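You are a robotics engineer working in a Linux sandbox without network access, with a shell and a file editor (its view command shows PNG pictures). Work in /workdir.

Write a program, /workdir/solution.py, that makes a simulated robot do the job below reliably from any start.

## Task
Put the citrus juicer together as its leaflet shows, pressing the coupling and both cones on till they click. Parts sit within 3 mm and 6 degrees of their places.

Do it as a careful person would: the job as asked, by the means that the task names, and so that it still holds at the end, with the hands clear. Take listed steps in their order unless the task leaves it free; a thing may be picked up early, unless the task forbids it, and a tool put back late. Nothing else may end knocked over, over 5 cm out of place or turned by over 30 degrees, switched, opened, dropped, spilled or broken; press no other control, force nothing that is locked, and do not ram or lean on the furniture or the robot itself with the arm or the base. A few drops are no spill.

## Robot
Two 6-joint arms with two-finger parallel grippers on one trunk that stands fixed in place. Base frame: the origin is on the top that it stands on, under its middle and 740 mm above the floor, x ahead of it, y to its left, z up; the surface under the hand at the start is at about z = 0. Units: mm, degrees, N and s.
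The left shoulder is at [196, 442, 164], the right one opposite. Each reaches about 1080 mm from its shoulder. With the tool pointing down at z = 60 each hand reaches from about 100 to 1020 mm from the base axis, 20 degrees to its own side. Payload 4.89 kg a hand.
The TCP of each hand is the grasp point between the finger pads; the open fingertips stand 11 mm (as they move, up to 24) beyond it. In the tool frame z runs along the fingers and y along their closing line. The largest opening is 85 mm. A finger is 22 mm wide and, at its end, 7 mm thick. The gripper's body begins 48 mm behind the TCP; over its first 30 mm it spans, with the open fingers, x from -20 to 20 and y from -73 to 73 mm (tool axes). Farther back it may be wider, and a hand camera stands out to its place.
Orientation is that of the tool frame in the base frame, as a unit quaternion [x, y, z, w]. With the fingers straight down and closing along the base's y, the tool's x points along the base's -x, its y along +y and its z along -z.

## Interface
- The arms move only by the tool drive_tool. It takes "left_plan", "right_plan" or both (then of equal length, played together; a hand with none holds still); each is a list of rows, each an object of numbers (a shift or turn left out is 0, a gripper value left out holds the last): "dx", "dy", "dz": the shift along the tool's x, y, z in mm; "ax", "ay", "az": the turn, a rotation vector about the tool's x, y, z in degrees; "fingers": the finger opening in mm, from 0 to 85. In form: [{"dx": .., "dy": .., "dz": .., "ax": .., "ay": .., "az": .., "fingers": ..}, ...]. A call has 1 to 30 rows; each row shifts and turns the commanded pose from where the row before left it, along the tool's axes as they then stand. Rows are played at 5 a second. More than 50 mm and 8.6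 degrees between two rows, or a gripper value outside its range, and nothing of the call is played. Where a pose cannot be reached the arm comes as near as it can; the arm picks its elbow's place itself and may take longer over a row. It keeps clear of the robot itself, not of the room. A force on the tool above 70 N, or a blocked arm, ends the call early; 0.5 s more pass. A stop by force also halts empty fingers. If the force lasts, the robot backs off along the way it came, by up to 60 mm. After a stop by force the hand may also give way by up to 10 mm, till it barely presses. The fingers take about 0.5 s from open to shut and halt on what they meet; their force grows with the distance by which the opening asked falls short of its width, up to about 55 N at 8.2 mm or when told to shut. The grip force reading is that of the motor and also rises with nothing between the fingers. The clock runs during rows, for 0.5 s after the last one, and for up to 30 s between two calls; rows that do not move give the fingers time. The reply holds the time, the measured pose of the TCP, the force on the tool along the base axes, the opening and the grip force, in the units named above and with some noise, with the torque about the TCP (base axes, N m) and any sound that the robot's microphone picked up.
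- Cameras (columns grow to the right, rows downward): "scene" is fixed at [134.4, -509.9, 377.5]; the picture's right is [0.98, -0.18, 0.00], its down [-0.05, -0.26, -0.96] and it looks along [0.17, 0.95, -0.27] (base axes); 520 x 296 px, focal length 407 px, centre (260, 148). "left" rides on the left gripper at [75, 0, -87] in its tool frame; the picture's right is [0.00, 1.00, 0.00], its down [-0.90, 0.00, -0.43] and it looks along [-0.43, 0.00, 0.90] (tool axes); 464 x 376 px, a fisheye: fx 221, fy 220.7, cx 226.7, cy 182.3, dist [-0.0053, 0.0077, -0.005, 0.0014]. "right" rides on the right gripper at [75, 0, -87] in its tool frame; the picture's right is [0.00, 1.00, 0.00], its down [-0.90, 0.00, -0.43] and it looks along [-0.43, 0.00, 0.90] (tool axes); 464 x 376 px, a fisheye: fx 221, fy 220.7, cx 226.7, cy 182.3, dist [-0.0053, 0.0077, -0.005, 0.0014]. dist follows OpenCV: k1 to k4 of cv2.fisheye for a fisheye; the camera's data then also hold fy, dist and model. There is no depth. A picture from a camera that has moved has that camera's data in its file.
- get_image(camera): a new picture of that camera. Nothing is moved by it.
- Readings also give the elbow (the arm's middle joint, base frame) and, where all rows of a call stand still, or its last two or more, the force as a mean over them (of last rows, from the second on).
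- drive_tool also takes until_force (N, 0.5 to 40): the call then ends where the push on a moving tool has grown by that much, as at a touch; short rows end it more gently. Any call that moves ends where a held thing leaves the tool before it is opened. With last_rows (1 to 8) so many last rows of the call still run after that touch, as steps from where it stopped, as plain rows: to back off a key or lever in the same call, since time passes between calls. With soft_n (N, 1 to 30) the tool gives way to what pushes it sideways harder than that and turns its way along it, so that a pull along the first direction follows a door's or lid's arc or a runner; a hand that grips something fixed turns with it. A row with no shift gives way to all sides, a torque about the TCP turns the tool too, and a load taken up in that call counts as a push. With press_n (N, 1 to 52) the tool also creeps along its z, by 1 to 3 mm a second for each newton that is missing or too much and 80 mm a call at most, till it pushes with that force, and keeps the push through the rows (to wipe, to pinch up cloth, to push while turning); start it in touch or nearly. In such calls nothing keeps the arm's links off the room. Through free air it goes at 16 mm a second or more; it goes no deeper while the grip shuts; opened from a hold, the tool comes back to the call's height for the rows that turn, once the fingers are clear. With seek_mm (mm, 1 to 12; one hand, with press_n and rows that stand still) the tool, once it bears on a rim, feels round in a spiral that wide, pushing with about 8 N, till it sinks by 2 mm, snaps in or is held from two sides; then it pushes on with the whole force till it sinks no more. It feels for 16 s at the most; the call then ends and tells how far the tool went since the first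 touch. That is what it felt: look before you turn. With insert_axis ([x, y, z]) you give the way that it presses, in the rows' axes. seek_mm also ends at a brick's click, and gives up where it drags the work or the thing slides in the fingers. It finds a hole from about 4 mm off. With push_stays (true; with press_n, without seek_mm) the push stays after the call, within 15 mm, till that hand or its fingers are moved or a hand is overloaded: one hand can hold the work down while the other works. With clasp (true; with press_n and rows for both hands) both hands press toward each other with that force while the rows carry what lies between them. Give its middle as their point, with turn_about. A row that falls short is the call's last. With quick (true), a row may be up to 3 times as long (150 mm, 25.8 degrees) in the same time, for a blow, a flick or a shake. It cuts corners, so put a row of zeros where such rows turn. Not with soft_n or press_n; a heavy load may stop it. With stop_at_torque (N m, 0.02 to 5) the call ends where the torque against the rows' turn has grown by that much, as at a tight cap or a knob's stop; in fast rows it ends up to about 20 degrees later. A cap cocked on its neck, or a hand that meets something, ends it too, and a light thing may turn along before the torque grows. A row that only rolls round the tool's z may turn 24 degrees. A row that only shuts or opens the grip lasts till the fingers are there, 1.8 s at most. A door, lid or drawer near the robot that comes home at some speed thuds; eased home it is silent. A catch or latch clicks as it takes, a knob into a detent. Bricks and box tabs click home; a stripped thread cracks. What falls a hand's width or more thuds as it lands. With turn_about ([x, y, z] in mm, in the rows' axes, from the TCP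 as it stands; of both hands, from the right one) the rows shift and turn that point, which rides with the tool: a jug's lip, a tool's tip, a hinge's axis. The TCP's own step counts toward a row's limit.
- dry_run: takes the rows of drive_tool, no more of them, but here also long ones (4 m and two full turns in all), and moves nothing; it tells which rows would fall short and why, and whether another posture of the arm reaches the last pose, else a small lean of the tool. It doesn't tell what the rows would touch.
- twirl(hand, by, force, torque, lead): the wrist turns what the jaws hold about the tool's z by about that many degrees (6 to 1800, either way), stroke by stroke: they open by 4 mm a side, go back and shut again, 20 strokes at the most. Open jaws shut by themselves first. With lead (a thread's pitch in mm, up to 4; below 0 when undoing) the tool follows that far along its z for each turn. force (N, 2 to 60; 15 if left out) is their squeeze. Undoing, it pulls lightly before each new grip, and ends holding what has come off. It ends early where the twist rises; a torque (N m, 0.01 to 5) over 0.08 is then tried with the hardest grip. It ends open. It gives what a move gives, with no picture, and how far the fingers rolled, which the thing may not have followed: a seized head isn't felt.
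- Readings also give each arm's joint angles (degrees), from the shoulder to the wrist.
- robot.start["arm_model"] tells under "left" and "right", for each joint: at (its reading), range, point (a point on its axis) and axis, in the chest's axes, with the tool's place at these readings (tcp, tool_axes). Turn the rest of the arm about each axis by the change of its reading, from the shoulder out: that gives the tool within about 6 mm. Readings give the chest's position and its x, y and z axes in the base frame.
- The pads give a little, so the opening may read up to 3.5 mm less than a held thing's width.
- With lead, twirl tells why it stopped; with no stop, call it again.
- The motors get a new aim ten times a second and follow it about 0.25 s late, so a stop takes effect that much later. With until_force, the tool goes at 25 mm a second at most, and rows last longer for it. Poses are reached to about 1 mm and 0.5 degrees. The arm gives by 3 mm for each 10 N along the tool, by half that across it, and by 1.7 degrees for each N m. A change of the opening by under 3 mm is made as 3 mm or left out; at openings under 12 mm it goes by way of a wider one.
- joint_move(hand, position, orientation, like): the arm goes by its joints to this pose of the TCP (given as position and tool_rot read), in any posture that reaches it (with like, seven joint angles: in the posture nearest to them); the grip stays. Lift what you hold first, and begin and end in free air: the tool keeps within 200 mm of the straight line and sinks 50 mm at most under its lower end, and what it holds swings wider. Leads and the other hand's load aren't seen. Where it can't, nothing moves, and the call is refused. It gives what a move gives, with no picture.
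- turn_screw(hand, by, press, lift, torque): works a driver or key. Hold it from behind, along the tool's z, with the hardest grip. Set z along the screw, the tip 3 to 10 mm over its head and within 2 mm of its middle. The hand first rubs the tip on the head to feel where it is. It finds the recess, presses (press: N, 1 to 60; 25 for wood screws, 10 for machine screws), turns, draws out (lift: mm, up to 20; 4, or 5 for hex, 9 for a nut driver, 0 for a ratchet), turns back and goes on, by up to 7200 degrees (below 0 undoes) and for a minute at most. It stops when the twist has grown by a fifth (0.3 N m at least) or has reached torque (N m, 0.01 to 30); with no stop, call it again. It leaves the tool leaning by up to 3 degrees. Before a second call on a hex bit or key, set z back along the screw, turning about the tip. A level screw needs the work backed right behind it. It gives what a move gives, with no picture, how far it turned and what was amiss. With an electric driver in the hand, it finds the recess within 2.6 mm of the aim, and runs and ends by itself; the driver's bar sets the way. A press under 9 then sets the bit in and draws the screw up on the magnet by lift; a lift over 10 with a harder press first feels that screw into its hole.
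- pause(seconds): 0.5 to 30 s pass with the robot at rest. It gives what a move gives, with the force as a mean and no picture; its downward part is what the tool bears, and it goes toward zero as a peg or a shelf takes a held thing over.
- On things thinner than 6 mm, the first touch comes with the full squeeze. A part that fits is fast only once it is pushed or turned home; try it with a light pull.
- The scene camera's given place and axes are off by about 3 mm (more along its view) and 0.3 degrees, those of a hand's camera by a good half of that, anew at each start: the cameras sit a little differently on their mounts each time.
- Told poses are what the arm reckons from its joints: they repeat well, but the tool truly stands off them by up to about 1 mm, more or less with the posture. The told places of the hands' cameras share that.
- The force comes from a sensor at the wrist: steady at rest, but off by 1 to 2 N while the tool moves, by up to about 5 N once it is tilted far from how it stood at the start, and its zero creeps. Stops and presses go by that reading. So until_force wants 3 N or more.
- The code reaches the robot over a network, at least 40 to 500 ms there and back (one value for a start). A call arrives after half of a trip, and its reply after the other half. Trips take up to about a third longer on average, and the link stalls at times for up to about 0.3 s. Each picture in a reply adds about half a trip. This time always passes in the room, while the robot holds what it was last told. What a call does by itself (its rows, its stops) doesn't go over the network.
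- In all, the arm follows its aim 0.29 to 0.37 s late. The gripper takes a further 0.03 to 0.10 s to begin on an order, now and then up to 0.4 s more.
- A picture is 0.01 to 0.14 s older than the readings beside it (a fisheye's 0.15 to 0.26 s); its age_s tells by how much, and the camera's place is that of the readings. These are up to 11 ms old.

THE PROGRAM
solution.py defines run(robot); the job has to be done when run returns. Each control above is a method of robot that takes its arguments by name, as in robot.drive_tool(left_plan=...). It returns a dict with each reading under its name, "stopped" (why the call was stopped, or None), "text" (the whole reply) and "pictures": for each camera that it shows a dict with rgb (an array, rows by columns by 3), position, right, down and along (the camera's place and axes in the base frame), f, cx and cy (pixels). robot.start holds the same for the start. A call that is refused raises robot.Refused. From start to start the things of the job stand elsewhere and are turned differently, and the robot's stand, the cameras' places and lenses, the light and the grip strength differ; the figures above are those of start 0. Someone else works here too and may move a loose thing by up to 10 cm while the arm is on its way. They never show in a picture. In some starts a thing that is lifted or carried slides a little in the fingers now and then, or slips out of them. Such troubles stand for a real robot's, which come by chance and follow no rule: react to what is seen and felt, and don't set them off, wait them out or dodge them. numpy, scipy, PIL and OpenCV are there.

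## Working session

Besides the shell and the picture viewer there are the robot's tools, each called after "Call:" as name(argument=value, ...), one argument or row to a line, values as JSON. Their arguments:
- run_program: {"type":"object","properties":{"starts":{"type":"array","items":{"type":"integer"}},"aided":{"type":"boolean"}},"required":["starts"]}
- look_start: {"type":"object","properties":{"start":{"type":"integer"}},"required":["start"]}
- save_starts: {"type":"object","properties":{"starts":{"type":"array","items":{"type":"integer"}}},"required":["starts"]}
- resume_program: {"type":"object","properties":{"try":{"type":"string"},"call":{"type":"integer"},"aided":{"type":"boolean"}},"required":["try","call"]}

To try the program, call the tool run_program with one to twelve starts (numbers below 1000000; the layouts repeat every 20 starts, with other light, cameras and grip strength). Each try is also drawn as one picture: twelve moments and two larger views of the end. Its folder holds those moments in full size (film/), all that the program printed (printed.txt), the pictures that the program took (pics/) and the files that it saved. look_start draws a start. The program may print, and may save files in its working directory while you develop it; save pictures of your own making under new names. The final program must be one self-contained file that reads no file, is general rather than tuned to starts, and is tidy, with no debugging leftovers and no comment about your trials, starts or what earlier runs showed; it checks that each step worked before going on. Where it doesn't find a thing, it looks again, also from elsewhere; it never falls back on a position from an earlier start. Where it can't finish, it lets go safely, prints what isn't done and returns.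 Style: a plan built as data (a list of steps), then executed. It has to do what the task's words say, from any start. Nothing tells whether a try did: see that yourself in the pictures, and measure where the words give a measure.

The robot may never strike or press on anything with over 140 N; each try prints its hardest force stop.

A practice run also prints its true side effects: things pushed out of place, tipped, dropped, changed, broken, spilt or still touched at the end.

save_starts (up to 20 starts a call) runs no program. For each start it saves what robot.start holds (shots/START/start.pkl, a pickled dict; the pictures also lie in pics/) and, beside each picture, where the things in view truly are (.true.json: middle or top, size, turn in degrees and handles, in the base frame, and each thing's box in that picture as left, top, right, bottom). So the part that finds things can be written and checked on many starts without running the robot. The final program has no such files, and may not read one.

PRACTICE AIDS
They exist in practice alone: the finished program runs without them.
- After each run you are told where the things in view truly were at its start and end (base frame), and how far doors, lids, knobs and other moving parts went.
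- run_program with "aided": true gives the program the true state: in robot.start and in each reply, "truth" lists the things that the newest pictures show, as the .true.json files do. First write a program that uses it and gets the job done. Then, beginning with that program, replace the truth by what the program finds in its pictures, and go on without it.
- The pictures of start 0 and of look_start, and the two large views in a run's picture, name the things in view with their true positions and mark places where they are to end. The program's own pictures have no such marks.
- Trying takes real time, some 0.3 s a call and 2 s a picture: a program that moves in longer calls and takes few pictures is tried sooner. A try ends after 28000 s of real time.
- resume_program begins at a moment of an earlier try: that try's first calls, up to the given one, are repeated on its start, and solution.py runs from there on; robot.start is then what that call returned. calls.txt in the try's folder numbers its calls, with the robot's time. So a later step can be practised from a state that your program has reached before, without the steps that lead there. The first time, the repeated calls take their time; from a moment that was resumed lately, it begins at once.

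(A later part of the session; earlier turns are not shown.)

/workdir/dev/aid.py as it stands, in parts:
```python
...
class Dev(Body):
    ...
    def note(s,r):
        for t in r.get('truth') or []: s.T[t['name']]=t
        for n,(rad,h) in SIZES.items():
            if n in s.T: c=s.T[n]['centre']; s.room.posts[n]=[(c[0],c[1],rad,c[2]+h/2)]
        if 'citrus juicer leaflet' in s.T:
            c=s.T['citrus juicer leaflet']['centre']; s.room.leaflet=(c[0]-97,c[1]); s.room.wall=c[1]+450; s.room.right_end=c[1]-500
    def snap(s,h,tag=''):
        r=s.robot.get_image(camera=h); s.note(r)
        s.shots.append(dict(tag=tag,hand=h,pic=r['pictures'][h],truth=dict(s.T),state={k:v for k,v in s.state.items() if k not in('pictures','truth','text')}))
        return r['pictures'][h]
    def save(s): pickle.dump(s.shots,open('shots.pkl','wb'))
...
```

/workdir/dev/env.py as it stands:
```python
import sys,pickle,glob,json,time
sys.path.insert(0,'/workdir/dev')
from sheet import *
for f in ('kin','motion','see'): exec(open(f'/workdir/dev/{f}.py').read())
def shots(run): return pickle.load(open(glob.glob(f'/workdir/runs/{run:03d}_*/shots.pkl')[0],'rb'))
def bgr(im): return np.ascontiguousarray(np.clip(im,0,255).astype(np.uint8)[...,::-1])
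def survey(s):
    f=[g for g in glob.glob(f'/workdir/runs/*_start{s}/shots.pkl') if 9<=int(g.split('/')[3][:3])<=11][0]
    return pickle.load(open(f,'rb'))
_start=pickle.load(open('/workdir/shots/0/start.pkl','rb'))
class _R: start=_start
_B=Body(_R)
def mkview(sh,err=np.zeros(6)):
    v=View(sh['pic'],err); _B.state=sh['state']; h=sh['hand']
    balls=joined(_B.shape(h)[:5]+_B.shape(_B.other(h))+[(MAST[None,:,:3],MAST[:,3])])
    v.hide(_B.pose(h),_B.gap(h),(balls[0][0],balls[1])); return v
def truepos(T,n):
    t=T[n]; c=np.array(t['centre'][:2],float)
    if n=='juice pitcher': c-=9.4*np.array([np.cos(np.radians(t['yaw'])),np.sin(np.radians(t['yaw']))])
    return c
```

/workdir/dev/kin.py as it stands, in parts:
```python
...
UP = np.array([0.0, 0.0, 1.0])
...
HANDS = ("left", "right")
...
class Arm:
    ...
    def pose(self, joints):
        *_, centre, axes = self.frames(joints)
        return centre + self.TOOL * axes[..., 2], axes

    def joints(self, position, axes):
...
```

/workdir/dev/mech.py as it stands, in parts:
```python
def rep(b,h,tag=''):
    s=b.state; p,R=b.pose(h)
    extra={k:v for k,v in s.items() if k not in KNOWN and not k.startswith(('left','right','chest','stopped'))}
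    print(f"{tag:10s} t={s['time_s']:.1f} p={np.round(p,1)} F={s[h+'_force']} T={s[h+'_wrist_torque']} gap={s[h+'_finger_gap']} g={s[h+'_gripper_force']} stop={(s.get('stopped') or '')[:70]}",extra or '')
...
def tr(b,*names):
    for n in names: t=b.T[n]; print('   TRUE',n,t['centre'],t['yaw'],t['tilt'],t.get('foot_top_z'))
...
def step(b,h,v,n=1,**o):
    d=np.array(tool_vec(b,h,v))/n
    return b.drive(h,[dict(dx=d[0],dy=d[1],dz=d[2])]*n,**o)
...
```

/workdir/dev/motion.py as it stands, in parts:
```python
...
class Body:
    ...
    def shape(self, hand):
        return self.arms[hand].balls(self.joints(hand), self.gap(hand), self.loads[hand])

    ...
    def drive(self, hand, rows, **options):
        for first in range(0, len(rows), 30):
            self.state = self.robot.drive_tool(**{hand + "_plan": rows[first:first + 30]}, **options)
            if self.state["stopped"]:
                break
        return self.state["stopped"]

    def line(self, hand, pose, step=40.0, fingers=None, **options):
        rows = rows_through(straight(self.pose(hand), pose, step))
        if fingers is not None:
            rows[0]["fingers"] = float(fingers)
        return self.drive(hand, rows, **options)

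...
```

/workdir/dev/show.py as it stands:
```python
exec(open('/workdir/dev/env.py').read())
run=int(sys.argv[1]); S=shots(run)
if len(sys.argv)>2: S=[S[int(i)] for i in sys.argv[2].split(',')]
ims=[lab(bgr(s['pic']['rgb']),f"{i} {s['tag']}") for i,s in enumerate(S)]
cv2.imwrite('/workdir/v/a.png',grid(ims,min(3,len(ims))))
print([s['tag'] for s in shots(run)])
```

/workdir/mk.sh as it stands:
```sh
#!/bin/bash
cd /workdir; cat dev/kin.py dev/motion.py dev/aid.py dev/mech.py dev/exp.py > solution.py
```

View /workdir/v/a.png

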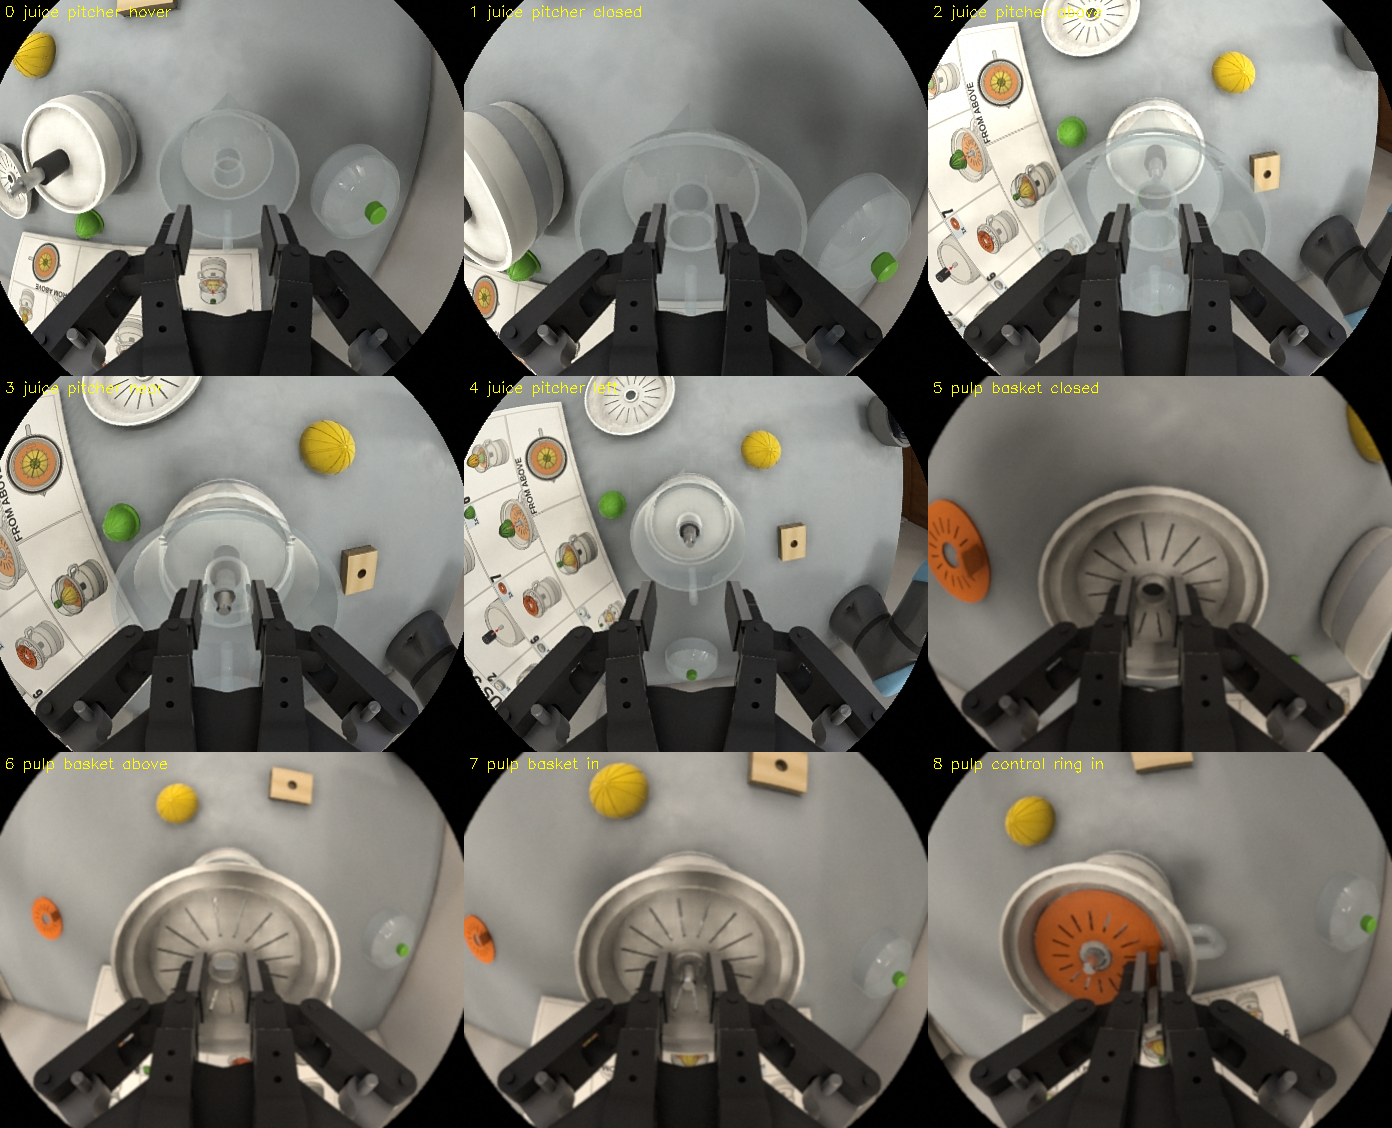

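```bash
cd /workdir && python - <<'E'
exec(open('/workdir/dev/env.py').read())
for run in (15,16):
  for i,s in enumerate(shots(run)):
    T=s['truth']; print(run,i,s['tag'],[ (T[n]['centre'],T[n]['yaw']) for n in ('juice pitcher','pulp basket','pulp control ring')] if run==16 or i>14 else '')
E
python dev/show.py 16 0,2,4,6,7,10,13,14,15 >/dev/null; tail -4 runs/016_start10/calls.txt
cat > dev/exp.py <<'E'
def run(robot):
    b=Dev(robot); print(b.joints('left'))
    for g in b.shape('left'): 
        i=(g[0][0][:,1]+g[1]).argmax(); print(np.round(g[0][0][i]),g[1][i],(g[0][0][:,1]+g[1]).max())
    print(b.arms['left'].limits)
E
./mk.sh
```

```text
15 0 spindle left 
15 1 juice pitcher hover 
15 2 juice pitcher at pick 
15 3 juice pitcher closed 
15 4 juice pitcher lifted 
15 5 juice pitcher above 
15 6 juice pitcher near 
15 7 juice pitcher in 
15 8 juice pitcher left 
15 9 pulp basket hover 
15 10 pulp basket at pick 
15 11 pulp basket closed 
15 12 pulp basket lifted 
15 13 pulp basket above 
15 14 pulp basket near 
15 15 pulp basket in [([397.0, 129.0, 92.0], 81.0), ([395.0, 120.0, 119.0], 77.0), ([451.0, -234.0, 12.0], 105.0)]
15 16 pulp basket left [([397.0, 129.0, 92.0], 81.0), ([395.0, 120.0, 119.0], 77.0), ([451.0, -234.0, 12.0], 105.0)]
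15 17 pulp control ring hover [([397.0, 129.0, 92.0], 81.0), ([395.0, 120.0, 119.0], 77.0), ([451.0, -234.0, 12.0], 105.0)]
15 18 pulp control ring at pick [([397.0, 129.0, 92.0], 81.0), ([395.0, 120.0, 119.0], 77.0), ([451.0, -234.0, 12.0], 105.0)]
15 19 pulp control ring closed [([397.0, 129.0, 92.0], 81.0), ([395.0, 120.0, 119.0], 77.0), ([451.0, -233.0, 12.0], 105.0)]
15 20 pulp control ring lifted [([397.0, 129.0, 92.0], 81.0), ([395.0, 120.0, 119.0], 77.0), ([452.0, -233.0, 182.0], 105.0)]
15 21 pulp control ring above [([397.0, 129.0, 92.0], 81.0), ([395.0, 120.0, 119.0], 77.0), ([394.0, 120.0, 207.0], 77.0)]
15 22 pulp control ring near [([397.0, 129.0, 92.0], 81.0), ([396.0, 120.0, 119.0], 77.0), ([396.0, 120.0, 121.0], 77.0)]
15 23 pulp control ring in [([397.0, 129.0, 92.0], 81.0), ([396.0, 120.0, 119.0], 77.0), ([396.0, 120.0, 121.0], 77.0)]
15 24 pulp control ring left [([397.0, 131.0, 92.0], 81.0), ([396.0, 121.0, 119.0], 77.0), ([396.0, 122.0, 121.0], 77.0)]
16 0 lime cone hover [([397.0, 131.0, 92.0], 81.0), ([395.0, 122.0, 119.0], 68.0), ([395.0, 122.0, 121.0], 75.0)]
16 1 lime cone at pick [([396.0, 130.0, 92.0], 80.0), ([394.0, 122.0, 119.0], 65.0), ([393.0, 122.0, 121.0], 73.0)]
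16 2 lime cone closed [([396.0, 130.0, 92.0], 80.0), ([394.0, 122.0, 119.0], 65.0), ([393.0, 122.0, 121.0], 73.0)]
16 3 lime cone lifted [([396.0, 130.0, 92.0], 80.0), ([394.0, 121.0, 119.0], 65.0), ([394.0, 121.0, 121.0], 73.0)]
16 4 lime cone above [([396.0, 130.0, 92.0], 80.0), ([394.0, 121.0, 119.0], 65.0), ([394.0, 121.0, 121.0], 73.0)]
16 5 lime cone near [([396.0, 130.0, 92.0], 80.0), ([394.0, 121.0, 119.0], 65.0), ([394.0, 121.0, 121.0], 73.0)]
16 6 lime cone in [([396.0, 130.0, 92.0], 80.0), ([395.0, 121.0, 119.0], 65.0), ([395.0, 121.0, 121.0], 73.0)]
16 7 lime cone left [([396.0, 130.0, 92.0], 80.0), ([395.0, 121.0, 119.0], 65.0), ([395.0, 121.0, 121.0], 73.0)]
16 8 lemon cone hover [([396.0, 130.0, 92.0], 80.0), ([395.0, 121.0, 119.0], 65.0), ([395.0, 121.0, 121.0], 73.0)]
16 9 lemon cone at pick [([396.0, 130.0, 92.0], 80.0), ([395.0, 121.0, 119.0], 65.0), ([395.0, 121.0, 121.0], 73.0)]
16 10 lemon cone closed [([396.0, 130.0, 92.0], 80.0), ([395.0, 121.0, 119.0], 65.0), ([395.0, 121.0, 121.0], 73.0)]
16 11 lemon cone lifted [([396.0, 130.0, 92.0], 80.0), ([395.0, 121.0, 119.0], 65.0), ([395.0, 121.0, 121.0], 73.0)]
16 12 lemon cone above [([396.0, 130.0, 92.0], 80.0), ([395.0, 121.0, 119.0], 65.0), ([395.0, 121.0, 121.0], 73.0)]
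16 13 lemon cone near [([396.0, 130.0, 92.0], 80.0), ([395.0, 121.0, 119.0], 65.0), ([395.0, 121.0, 121.0], 73.0)]
16 14 lemon cone in [([396.0, 130.0, 92.0], 80.0), ([395.0, 121.0, 119.0], 65.0), ([395.0, 121.0, 121.0], 73.0)]
16 15 lemon cone left [([396.0, 130.0, 92.0], 80.0), ([395.0, 121.0, 119.0], 65.0), ([395.0, 121.0, 121.0], 73.0)]
300 319.8 s drive_tool
301 319.8 s get_image
302 320.1 s dry_run
303 325.2 s drive_tool
```

View /workdir/v/a.png

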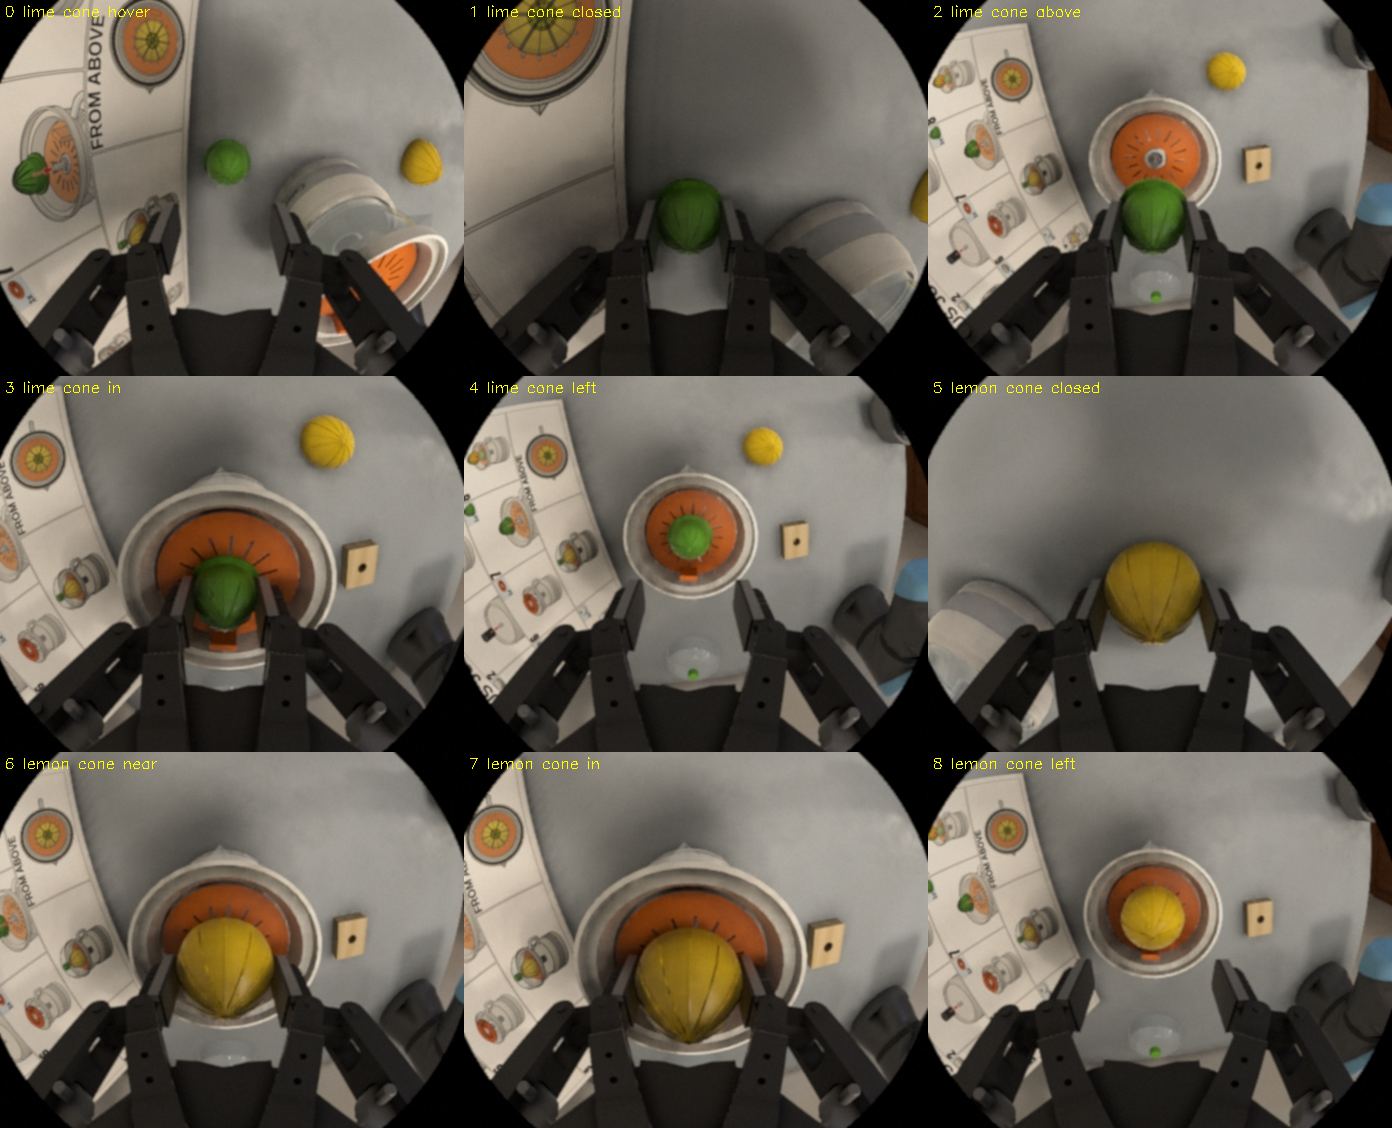

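Call:
resume_program(
  try="016_start10",
  call=303,
  aided=true,
)

```text
start 10: the program ran to its end; ended at 325 s after 0 calls; force stops 0; side effects: none; picture: runs/017_start10/film.png
truly, at the start (base frame, mm): juicer motor base middle [395.0, 120.0, 37.0], turned 77.0 degrees; drive spindle middle [242.0, 199.0, 31.0], turned -91.0 degrees; juice pitcher middle [432.0, 272.0, 30.0], turned -1.0 degrees; pulp basket middle [435.0, -71.0, 13.0], turned 89.0 degrees; pulp control ring middle [451.0, -234.0, 12.0], turned 105.0 degrees; dust cover middle [461.0, 427.0, 32.0], turned 179.0 degrees; drive coupling middle [238.0, -104.0, 11.0], turned 171.0 degrees; lime cone middle [506.0, 80.0, 17.0], turned 95.0 degrees; lemon cone middle [275.0, 49.0, 23.0], turned 97.0 degrees; citrus juicer leaflet middle [640.0, 100.0, 133.0], turned -90.0 degrees; spindle holder middle [242.0, 199.0, 9.0], turned -91.0 degrees; brass thumb nut middle [326.0, -425.0, 8.0], turned -90.0 degrees
truly, at the end (base frame, mm): juicer motor base middle [395.0, 120.0, 37.0], turned 77.0 degrees; juice pitcher middle [396.0, 130.0, 92.0], turned 80.0 degrees; pulp basket middle [395.0, 121.0, 119.0], turned 65.0 degrees; pulp control ring middle [395.0, 121.0, 121.0], turned 73.0 degrees; dust cover middle [461.0, 427.0, 32.0], turned 179.0 degrees; lime cone middle [395.0, 120.0, 133.0], turned 68.0 degrees; lemon cone middle [395.0, 121.0, 142.0], turned 63.0 degrees; spindle holder middle [242.0, 199.0, 9.0], turned -91.0 degrees; citrus juicer leaflet middle [640.0, 100.0, 133.0], turned -90.0 degrees
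[-14.1  -8.6 113.5 104.9  89.8 125.2]
[ 60. 420.  24.] 62.0 482.0
[ 75. 362. 164.] 60.0 421.8076790829152
[ 84. 284. 227.] 52.0 335.83530966916896
[  3. 385. 584.] 58.0 443.12021155073194
[368. 490. 483.] 41.0 531.0146459712432
[363. 509. 483.] 42.0 551.4120862769382
[505. 394. 483.] 42.0 435.6385513265429
[495. 391. 503.] 42.0 433.27011091113746
[528. 429. 309.] 19.0 447.79886548857525
[[-170.  170.]
 [ -95.  112.]
 [   2.  164.]
 [ -66.  273.]
 [-170.  170.]
 [-175.  175.]]
```

```bash
cd /workdir && grep -n get_image runs/016_start10/calls.txt | tail -16 | tr '\n' ';'; echo; grep -n get_image runs/015_start10/calls.txt | tail -25 | head -9| tr '\n' ';'; cat > dev/exp.py <<'E'
def run(robot):
    b=Dev(robot)
    for h in HANDS: b.snap(h)
    b.note(robot.get_image(camera='scene'))
    tr(b,*[n for n in b.T if 'cone' in n or 'spindle' in n or 'pulp' in n]); b.save()
E
./mk.sh
```

```text
204:204 223.3 s get_image;207:207 226.1 s get_image;209:209 228.0 s get_image;211:211 230.2 s get_image;214:214 232.4 s get_image;217:217 237.4 s get_image;246:246 264.1 s get_image;250:250 269.1 s get_image;253:253 271.4 s get_image;256:256 274.2 s get_image;258:258 275.8 s get_image;260:260 278.1 s get_image;263:263 281.0 s get_image;266:266 286.0 s get_image;297:297 314.8 s get_image;301:301 319.8 s get_image;
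120:120 128.4 s get_image;125:125 135.9 s get_image;128:128 138.6 s get_image;130:130 140.2 s get_image;132:132 142.4 s get_image;135:135 146.2 s get_image;138:138 151.3 s get_image;142:142 154.3 s get_image;146:146 159.3 s get_image;
```

Call:
resume_program(
  try="016_start10",
  call=300,
  aided=true,
)

```text
start 10: the program ran to its end; ended at 320 s after 3 calls; force stops 0; side effects: none; picture: runs/018_start10/film.png
truly, at the start (base frame, mm): juicer motor base middle [395.0, 120.0, 37.0], turned 77.0 degrees; drive spindle middle [242.0, 199.0, 31.0], turned -91.0 degrees; juice pitcher middle [432.0, 272.0, 30.0], turned -1.0 degrees; pulp basket middle [435.0, -71.0, 13.0], turned 89.0 degrees; pulp control ring middle [451.0, -234.0, 12.0], turned 105.0 degrees; dust cover middle [461.0, 427.0, 32.0], turned 179.0 degrees; drive coupling middle [238.0, -104.0, 11.0], turned 171.0 degrees; lime cone middle [506.0, 80.0, 17.0], turned 95.0 degrees; lemon cone middle [275.0, 49.0, 23.0], turned 97.0 degrees; citrus juicer leaflet middle [640.0, 100.0, 133.0], turned -90.0 degrees; spindle holder middle [242.0, 199.0, 9.0], turned -91.0 degrees; brass thumb nut middle [326.0, -425.0, 8.0], turned -90.0 degrees
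truly, at the end (base frame, mm): juicer motor base middle [395.0, 120.0, 37.0], turned 77.0 degrees; juice pitcher middle [396.0, 130.0, 92.0], turned 80.0 degrees; pulp basket middle [395.0, 121.0, 119.0], turned 65.0 degrees; pulp control ring middle [395.0, 121.0, 121.0], turned 73.0 degrees; dust cover middle [461.0, 427.0, 32.0], turned 179.0 degrees; lemon cone middle [395.0, 120.0, 142.0], turned 77.0 degrees; spindle holder middle [242.0, 199.0, 9.0], turned -91.0 degrees; citrus juicer leaflet middle [640.0, 100.0, 133.0], turned -90.0 degrees
   TRUE drive spindle [395.0, 120.0, 103.0] -1.0 0 [76.0, 130.0]
   TRUE pulp basket [395.0, 121.0, 119.0] 65.0 0 [106.0, 132.0]
   TRUE pulp control ring [395.0, 121.0, 121.0] 73.0 0 [109.0, 132.0]
   TRUE lime cone [395.0, 120.0, 133.0] 77.0 0 [116.0, 150.0]
   TRUE lemon cone [395.0, 120.0, 142.0] 77.0 0 [119.0, 165.0]
   TRUE spindle holder [242.0, 199.0, 9.0] -91.0 0 [0.0, 18.0]
```

```bash
cd /workdir && cat > dev/exp.py <<'E'
def run(robot):
    b=Dev(robot); h='left'; R=b.pose(h)[1]
    for off in ((0,0),(1.5,0),(0,-2),(-2,2),(0.8,0.8)):
        p=np.array([395+off[0],120+off[1],147.])
        b.line(h,(p,R),step=15); rep(b,h,'at %s'%(off,))
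        step(b,h,[0,0,-42],14,until_force=4.); rep(b,h,'touch')
        if b.pose(h)[0][2]>115:
            step(b,h,[0,0,-2]); rep(b,h,'load')
            b.drive(h,[{}]*5,press_n=10.,seek_mm=4.); rep(b,h,'seek')
            print([l for l in b.state['text'].split('\n') if not l.startswith(('left','right','chest','time'))])
        b.snap(h); tr(b,'juice pitcher','juicer motor base')
        b.line(h,(b.pose(h)[0]*[1,1,0]+147*UP,b.pose(h)[1]),step=10); rep(b,h,'up')
E
./mk.sh
```

```text
(no output)
```

Call:
resume_program(
  try="015_start10",
  call=135,
  aided=true,
)

```text
start 10: the program ran to its end; ended at 203 s after 30 calls; force stops 0; side effects: juicer jug is still touched; picture: runs/019_start10/film.png
truly, at the start (base frame, mm): juicer motor base middle [395.0, 120.0, 37.0], turned 77.0 degrees; drive spindle middle [242.0, 199.0, 31.0], turned -91.0 degrees; juice pitcher middle [432.0, 272.0, 30.0], turned -1.0 degrees; pulp basket middle [435.0, -71.0, 13.0], turned 89.0 degrees; pulp control ring middle [451.0, -234.0, 12.0], turned 105.0 degrees; dust cover middle [461.0, 427.0, 32.0], turned 179.0 degrees; drive coupling middle [238.0, -104.0, 11.0], turned 171.0 degrees; lime cone middle [506.0, 80.0, 17.0], turned 95.0 degrees; lemon cone middle [275.0, 49.0, 23.0], turned 97.0 degrees; citrus juicer leaflet middle [640.0, 100.0, 133.0], turned -90.0 degrees; spindle holder middle [242.0, 199.0, 9.0], turned -91.0 degrees; brass thumb nut middle [326.0, -425.0, 8.0], turned -90.0 degrees
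truly, at the end (base frame, mm): juicer motor base middle [395.0, 120.0, 37.0], turned 77.0 degrees; drive spindle middle [395.0, 120.0, 103.0], turned 0.0 degrees; juice pitcher middle [397.0, 130.0, 129.0], turned 85.0 degrees; pulp basket middle [435.0, -71.0, 13.0], turned 89.0 degrees; pulp control ring middle [451.0, -234.0, 12.0], turned 105.0 degrees; dust cover middle [461.0, 427.0, 32.0], turned 179.0 degrees; drive coupling middle [395.0, 120.0, 77.0], turned 0.0 degrees; lime cone middle [506.0, 80.0, 17.0], turned 95.0 degrees; lemon cone middle [275.0, 49.0, 23.0], turned 97.0 degrees; spindle holder middle [242.0, 199.0, 9.0], turned -91.0 degrees; citrus juicer leaflet middle [640.0, 100.0, 133.0], turned -90.0 degrees
e first touch: [0.7, 2.4, -30.6]', 'stopped in row 5 (left hand): it sank and bears again, or is held from two sides; the commanded pose is now the measured one']
   TRUE juice pitcher [397.0, 129.0, 92.0] 82.0 0 [62.0, 122.0]
   TRUE juicer motor base [395.0, 120.0, 37.0] 77.0 0 [0.0, 74.0]
up         t=181.9 p=[396.3 120.  147.5] F=[0.4, 0.1, -1.5] T=[-0.01, 0.04, 0.01] gap=29.9 g=29.7 stop= 
at (-2, 2) t=182.9 p=[392.9 121.7 146.7] F=[0.6, -0.4, -1.0] T=[0.06, 0.08, 0.01] gap=29.9 g=30.0 stop= 
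touch      t=184.4 p=[393.3 121.1 140.5] F=[-0.1, 0.1, 0.2] T=[0.0, -0.01, 0.03] gap=29.9 g=30.2 stop=stopped in row 5 (left hand): the force on the tool changed by as much 
load       t=185.3 p=[393.2 121.5 140.5] F=[-0.6, -0.7, 5.1] T=[-0.06, 0.08, 0.02] gap=29.9 g=30.2 stop= 
seek       t=192.2 p=[395.1 120.7 110.2] F=[-0.5, 0.7, 1.3] T=[-0.01, 0.08, 0.02] gap=29.6 g=29.8 stop=stopped in row 5 (left hand): it sank and bears again, or is held from {'the left tool went since the first touch': [1.9, -0.9, -30.4]}
['the left tool went since the first touch: [1.9, -0.9, -30.4]', 'stopped in row 5 (left hand): it sank and bears again, or is held from two sides; the commanded pose is now the measured one']
   TRUE juice pitcher [396.0, 130.0, 92.0] 84.0 0 [62.0, 122.0]
   TRUE juicer motor base [395.0, 120.0, 37.0] 77.0 0 [0.0, 74.0]
up         t=193.8 p=[394.9 120.9 147.3] F=[0.3, 0.1, -1.5] T=[0.01, 0.04, 0.03] gap=29.6 g=28.9 stop= 
at (0.8, 0.8) t=194.8 p=[395.9 120.4 146.7] F=[0.4, -0.2, -1.3] T=[0.04, 0.08, 0.01] gap=29.6 g=29.3 stop= 
touch      t=196.2 p=[396.2 120.5 140.3] F=[-0.1, 0.5, 0.4] T=[-0.03, 0.05, 0.03] gap=29.6 g=30.1 stop=stopped in row 4 (left hand): the force on the tool changed by as much 
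load       t=197.2 p=[396.2 120.5 140.3] F=[-0.6, 0.4, 3.5] T=[0.02, 0.05, 0.04] gap=29.6 g=29.3 stop= 
seek       t=201.8 p=[396.2 121.4 110.1] F=[0.9, 0.1, 1.6] T=[0.01, -0.05, 0.03] gap=29.6 g=30.0 stop=stopped in row 5 (left hand): it sank and bears again, or is held from {'the left tool went since the first touch': [0.0, 1.1, -30.2]}
['the left tool went since the first touch: [0.0, 1.1, -30.2]', 'stopped in row 5 (left hand): it sank and bears again, or is held from two sides; the commanded pose is now the measured one']
   TRUE juice pitcher [397.0, 130.0, 92.0] 85.0 0 [62.0, 122.0]
   TRUE juicer motor base [395.0, 120.0, 37.0] 77.0 0 [0.0, 74.0]
up         t=203.5 p=[395.9 121.6 146.9] F=[0.6, -0.2, -1.8] T=[0.04, 0.09, 0.03] gap=29.6 g=29.4 stop=
```

```bash
cd /workdir && cut -c1-330 runs/019_start10/printed.txt | head -26
```

```text
at (0, 0)  t=147.8 p=[395.  119.8 147.1] F=[0.4, 0.0, -0.6] T=[0.02, 0.06, 0.02] gap=29.9 g=30.6 stop= 
touch      t=149.2 p=[395.3 119.6 142. ] F=[0.3, 0.1, 0.3] T=[-0.03, 0.07, 0.03] gap=29.9 g=30.1 stop=stopped in row 4 (left hand): the force on the tool changed by as much 
load       t=150.1 p=[395.3 119.6 142. ] F=[-0.3, 0.1, 3.2] T=[0.02, 0.05, 0.04] gap=29.9 g=29.9 stop= 
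seek       t=156.4 p=[396.2 121.1 111.5] F=[0.1, -0.3, 1.3] T=[0.06, 0.03, 0.04] gap=29.9 g=30.2 stop=stopped in row 5 (left hand): it sank and bears again, or is held from {'the left tool went since the first touch': [0.9, 1.3, -30.6]}
['the left tool went since the first touch: [0.9, 1.3, -30.6]', 'stopped in row 5 (left hand): it sank and bears again, or is held from two sides; the commanded pose is now the measured one']
   TRUE juice pitcher [397.0, 130.0, 92.0] 81.0 0 [62.0, 122.0]
   TRUE juicer motor base [395.0, 120.0, 37.0] 77.0 0 [0.0, 74.0]
up         t=158.1 p=[395.9 121.1 146.8] F=[0.1, 0.1, -1.6] T=[0.01, 0.04, 0.01] gap=29.9 g=29.7 stop= 
at (1.5, 0) t=159.0 p=[397.  119.9 147.6] F=[0.3, 0.4, -1.5] T=[-0.05, 0.05, 0.02] gap=29.9 g=29.9 stop= 
touch      t=160.4 p=[396.7 120.  141.4] F=[0.0, -0.1, 1.0] T=[-0.04, 0.08, 0.04] gap=29.9 g=30.4 stop=stopped in row 4 (left hand): the force on the tool changed by as much 
load       t=161.4 p=[396.7 120.  141.4] F=[-0.3, 0.4, 3.0] T=[-0.04, 0.09, 0.03] gap=29.9 g=29.4 stop= 
seek       t=167.5 p=[395.5 119.4 111. ] F=[-0.3, 0.4, 1.4] T=[0.06, 0.16, 0.05] gap=29.9 g=30.3 stop=stopped in row 5 (left hand): it sank and bears again, or is held from {'the left tool went since the first touch': [-1.5, -0.4, -30.2]}
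['the left tool went since the first touch: [-1.5, -0.4, -30.2]', 'stopped in row 5 (left hand): it sank and bears again, or is held from two sides; the commanded pose is now the measured one']
   TRUE juice pitcher [397.0, 129.0, 92.0] 81.0 0 [62.0, 122.0]
   TRUE juicer motor base [395.0, 120.0, 37.0] 77.0 0 [0.0, 74.0]
up         t=169.2 p=[395.3 119.6 147.3] F=[-0.1, 0.1, -1.5] T=[0.01, 0.0, 0.01] gap=29.9 g=29.6 stop= 
at (0, -2) t=170.1 p=[395.3 117.4 147. ] F=[0.1, 0.2, -1.2] T=[-0.01, 0.04, 0.01] gap=29.9 g=30.3 stop= 
touch      t=171.5 p=[395.9 117.9 141.1] F=[0.5, 0.0, 0.8] T=[0.06, 0.05, 0.04] gap=29.9 g=29.9 stop=stopped in row 4 (left hand): the force on the tool changed by as much 
load       t=172.5 p=[395.1 117.5 141.1] F=[1.8, 0.5, 3.1] T=[0.03, -0.02, 0.02] gap=29.9 g=29.8 stop= 
seek       t=180.3 p=[396.  120.2 110.3] F=[-0.3, 0.0, 1.3] T=[0.01, -0.09, 0.04] gap=29.9 g=30.1 stop=stopped in row 5 (left hand): it sank and bears again, or is held from {'the left tool went since the first touch': [0.7, 2.4, -30.6]}
['the left tool went since the first touch: [0.7, 2.4, -30.6]', 'stopped in row 5 (left hand): it sank and bears again, or is held from two sides; the commanded pose is now the measured one']
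   TRUE juice pitcher [397.0, 129.0, 92.0] 82.0 0 [62.0, 122.0]
   TRUE juicer motor base [395.0, 120.0, 37.0] 77.0 0 [0.0, 74.0]
up         t=181.9 p=[396.3 120.  147.5] F=[0.4, 0.1, -1.5] T=[-0.01, 0.04, 0.01] gap=29.9 g=29.7 stop= 
at (-2, 2) t=182.9 p=[392.9 121.7 146.7] F=[0.6, -0.4, -1.0] T=[0.06, 0.08, 0.01] gap=29.9 g=30.0 stop= 
touch      t=184.4 p=[393.3 121.1 140.5] F=[-0.1, 0.1, 0.2] T=[0.0, -0.01, 0.03] gap=29.9 g=30.2 stop=stopped in row 5 (left hand): the force on the tool changed by as much 
```

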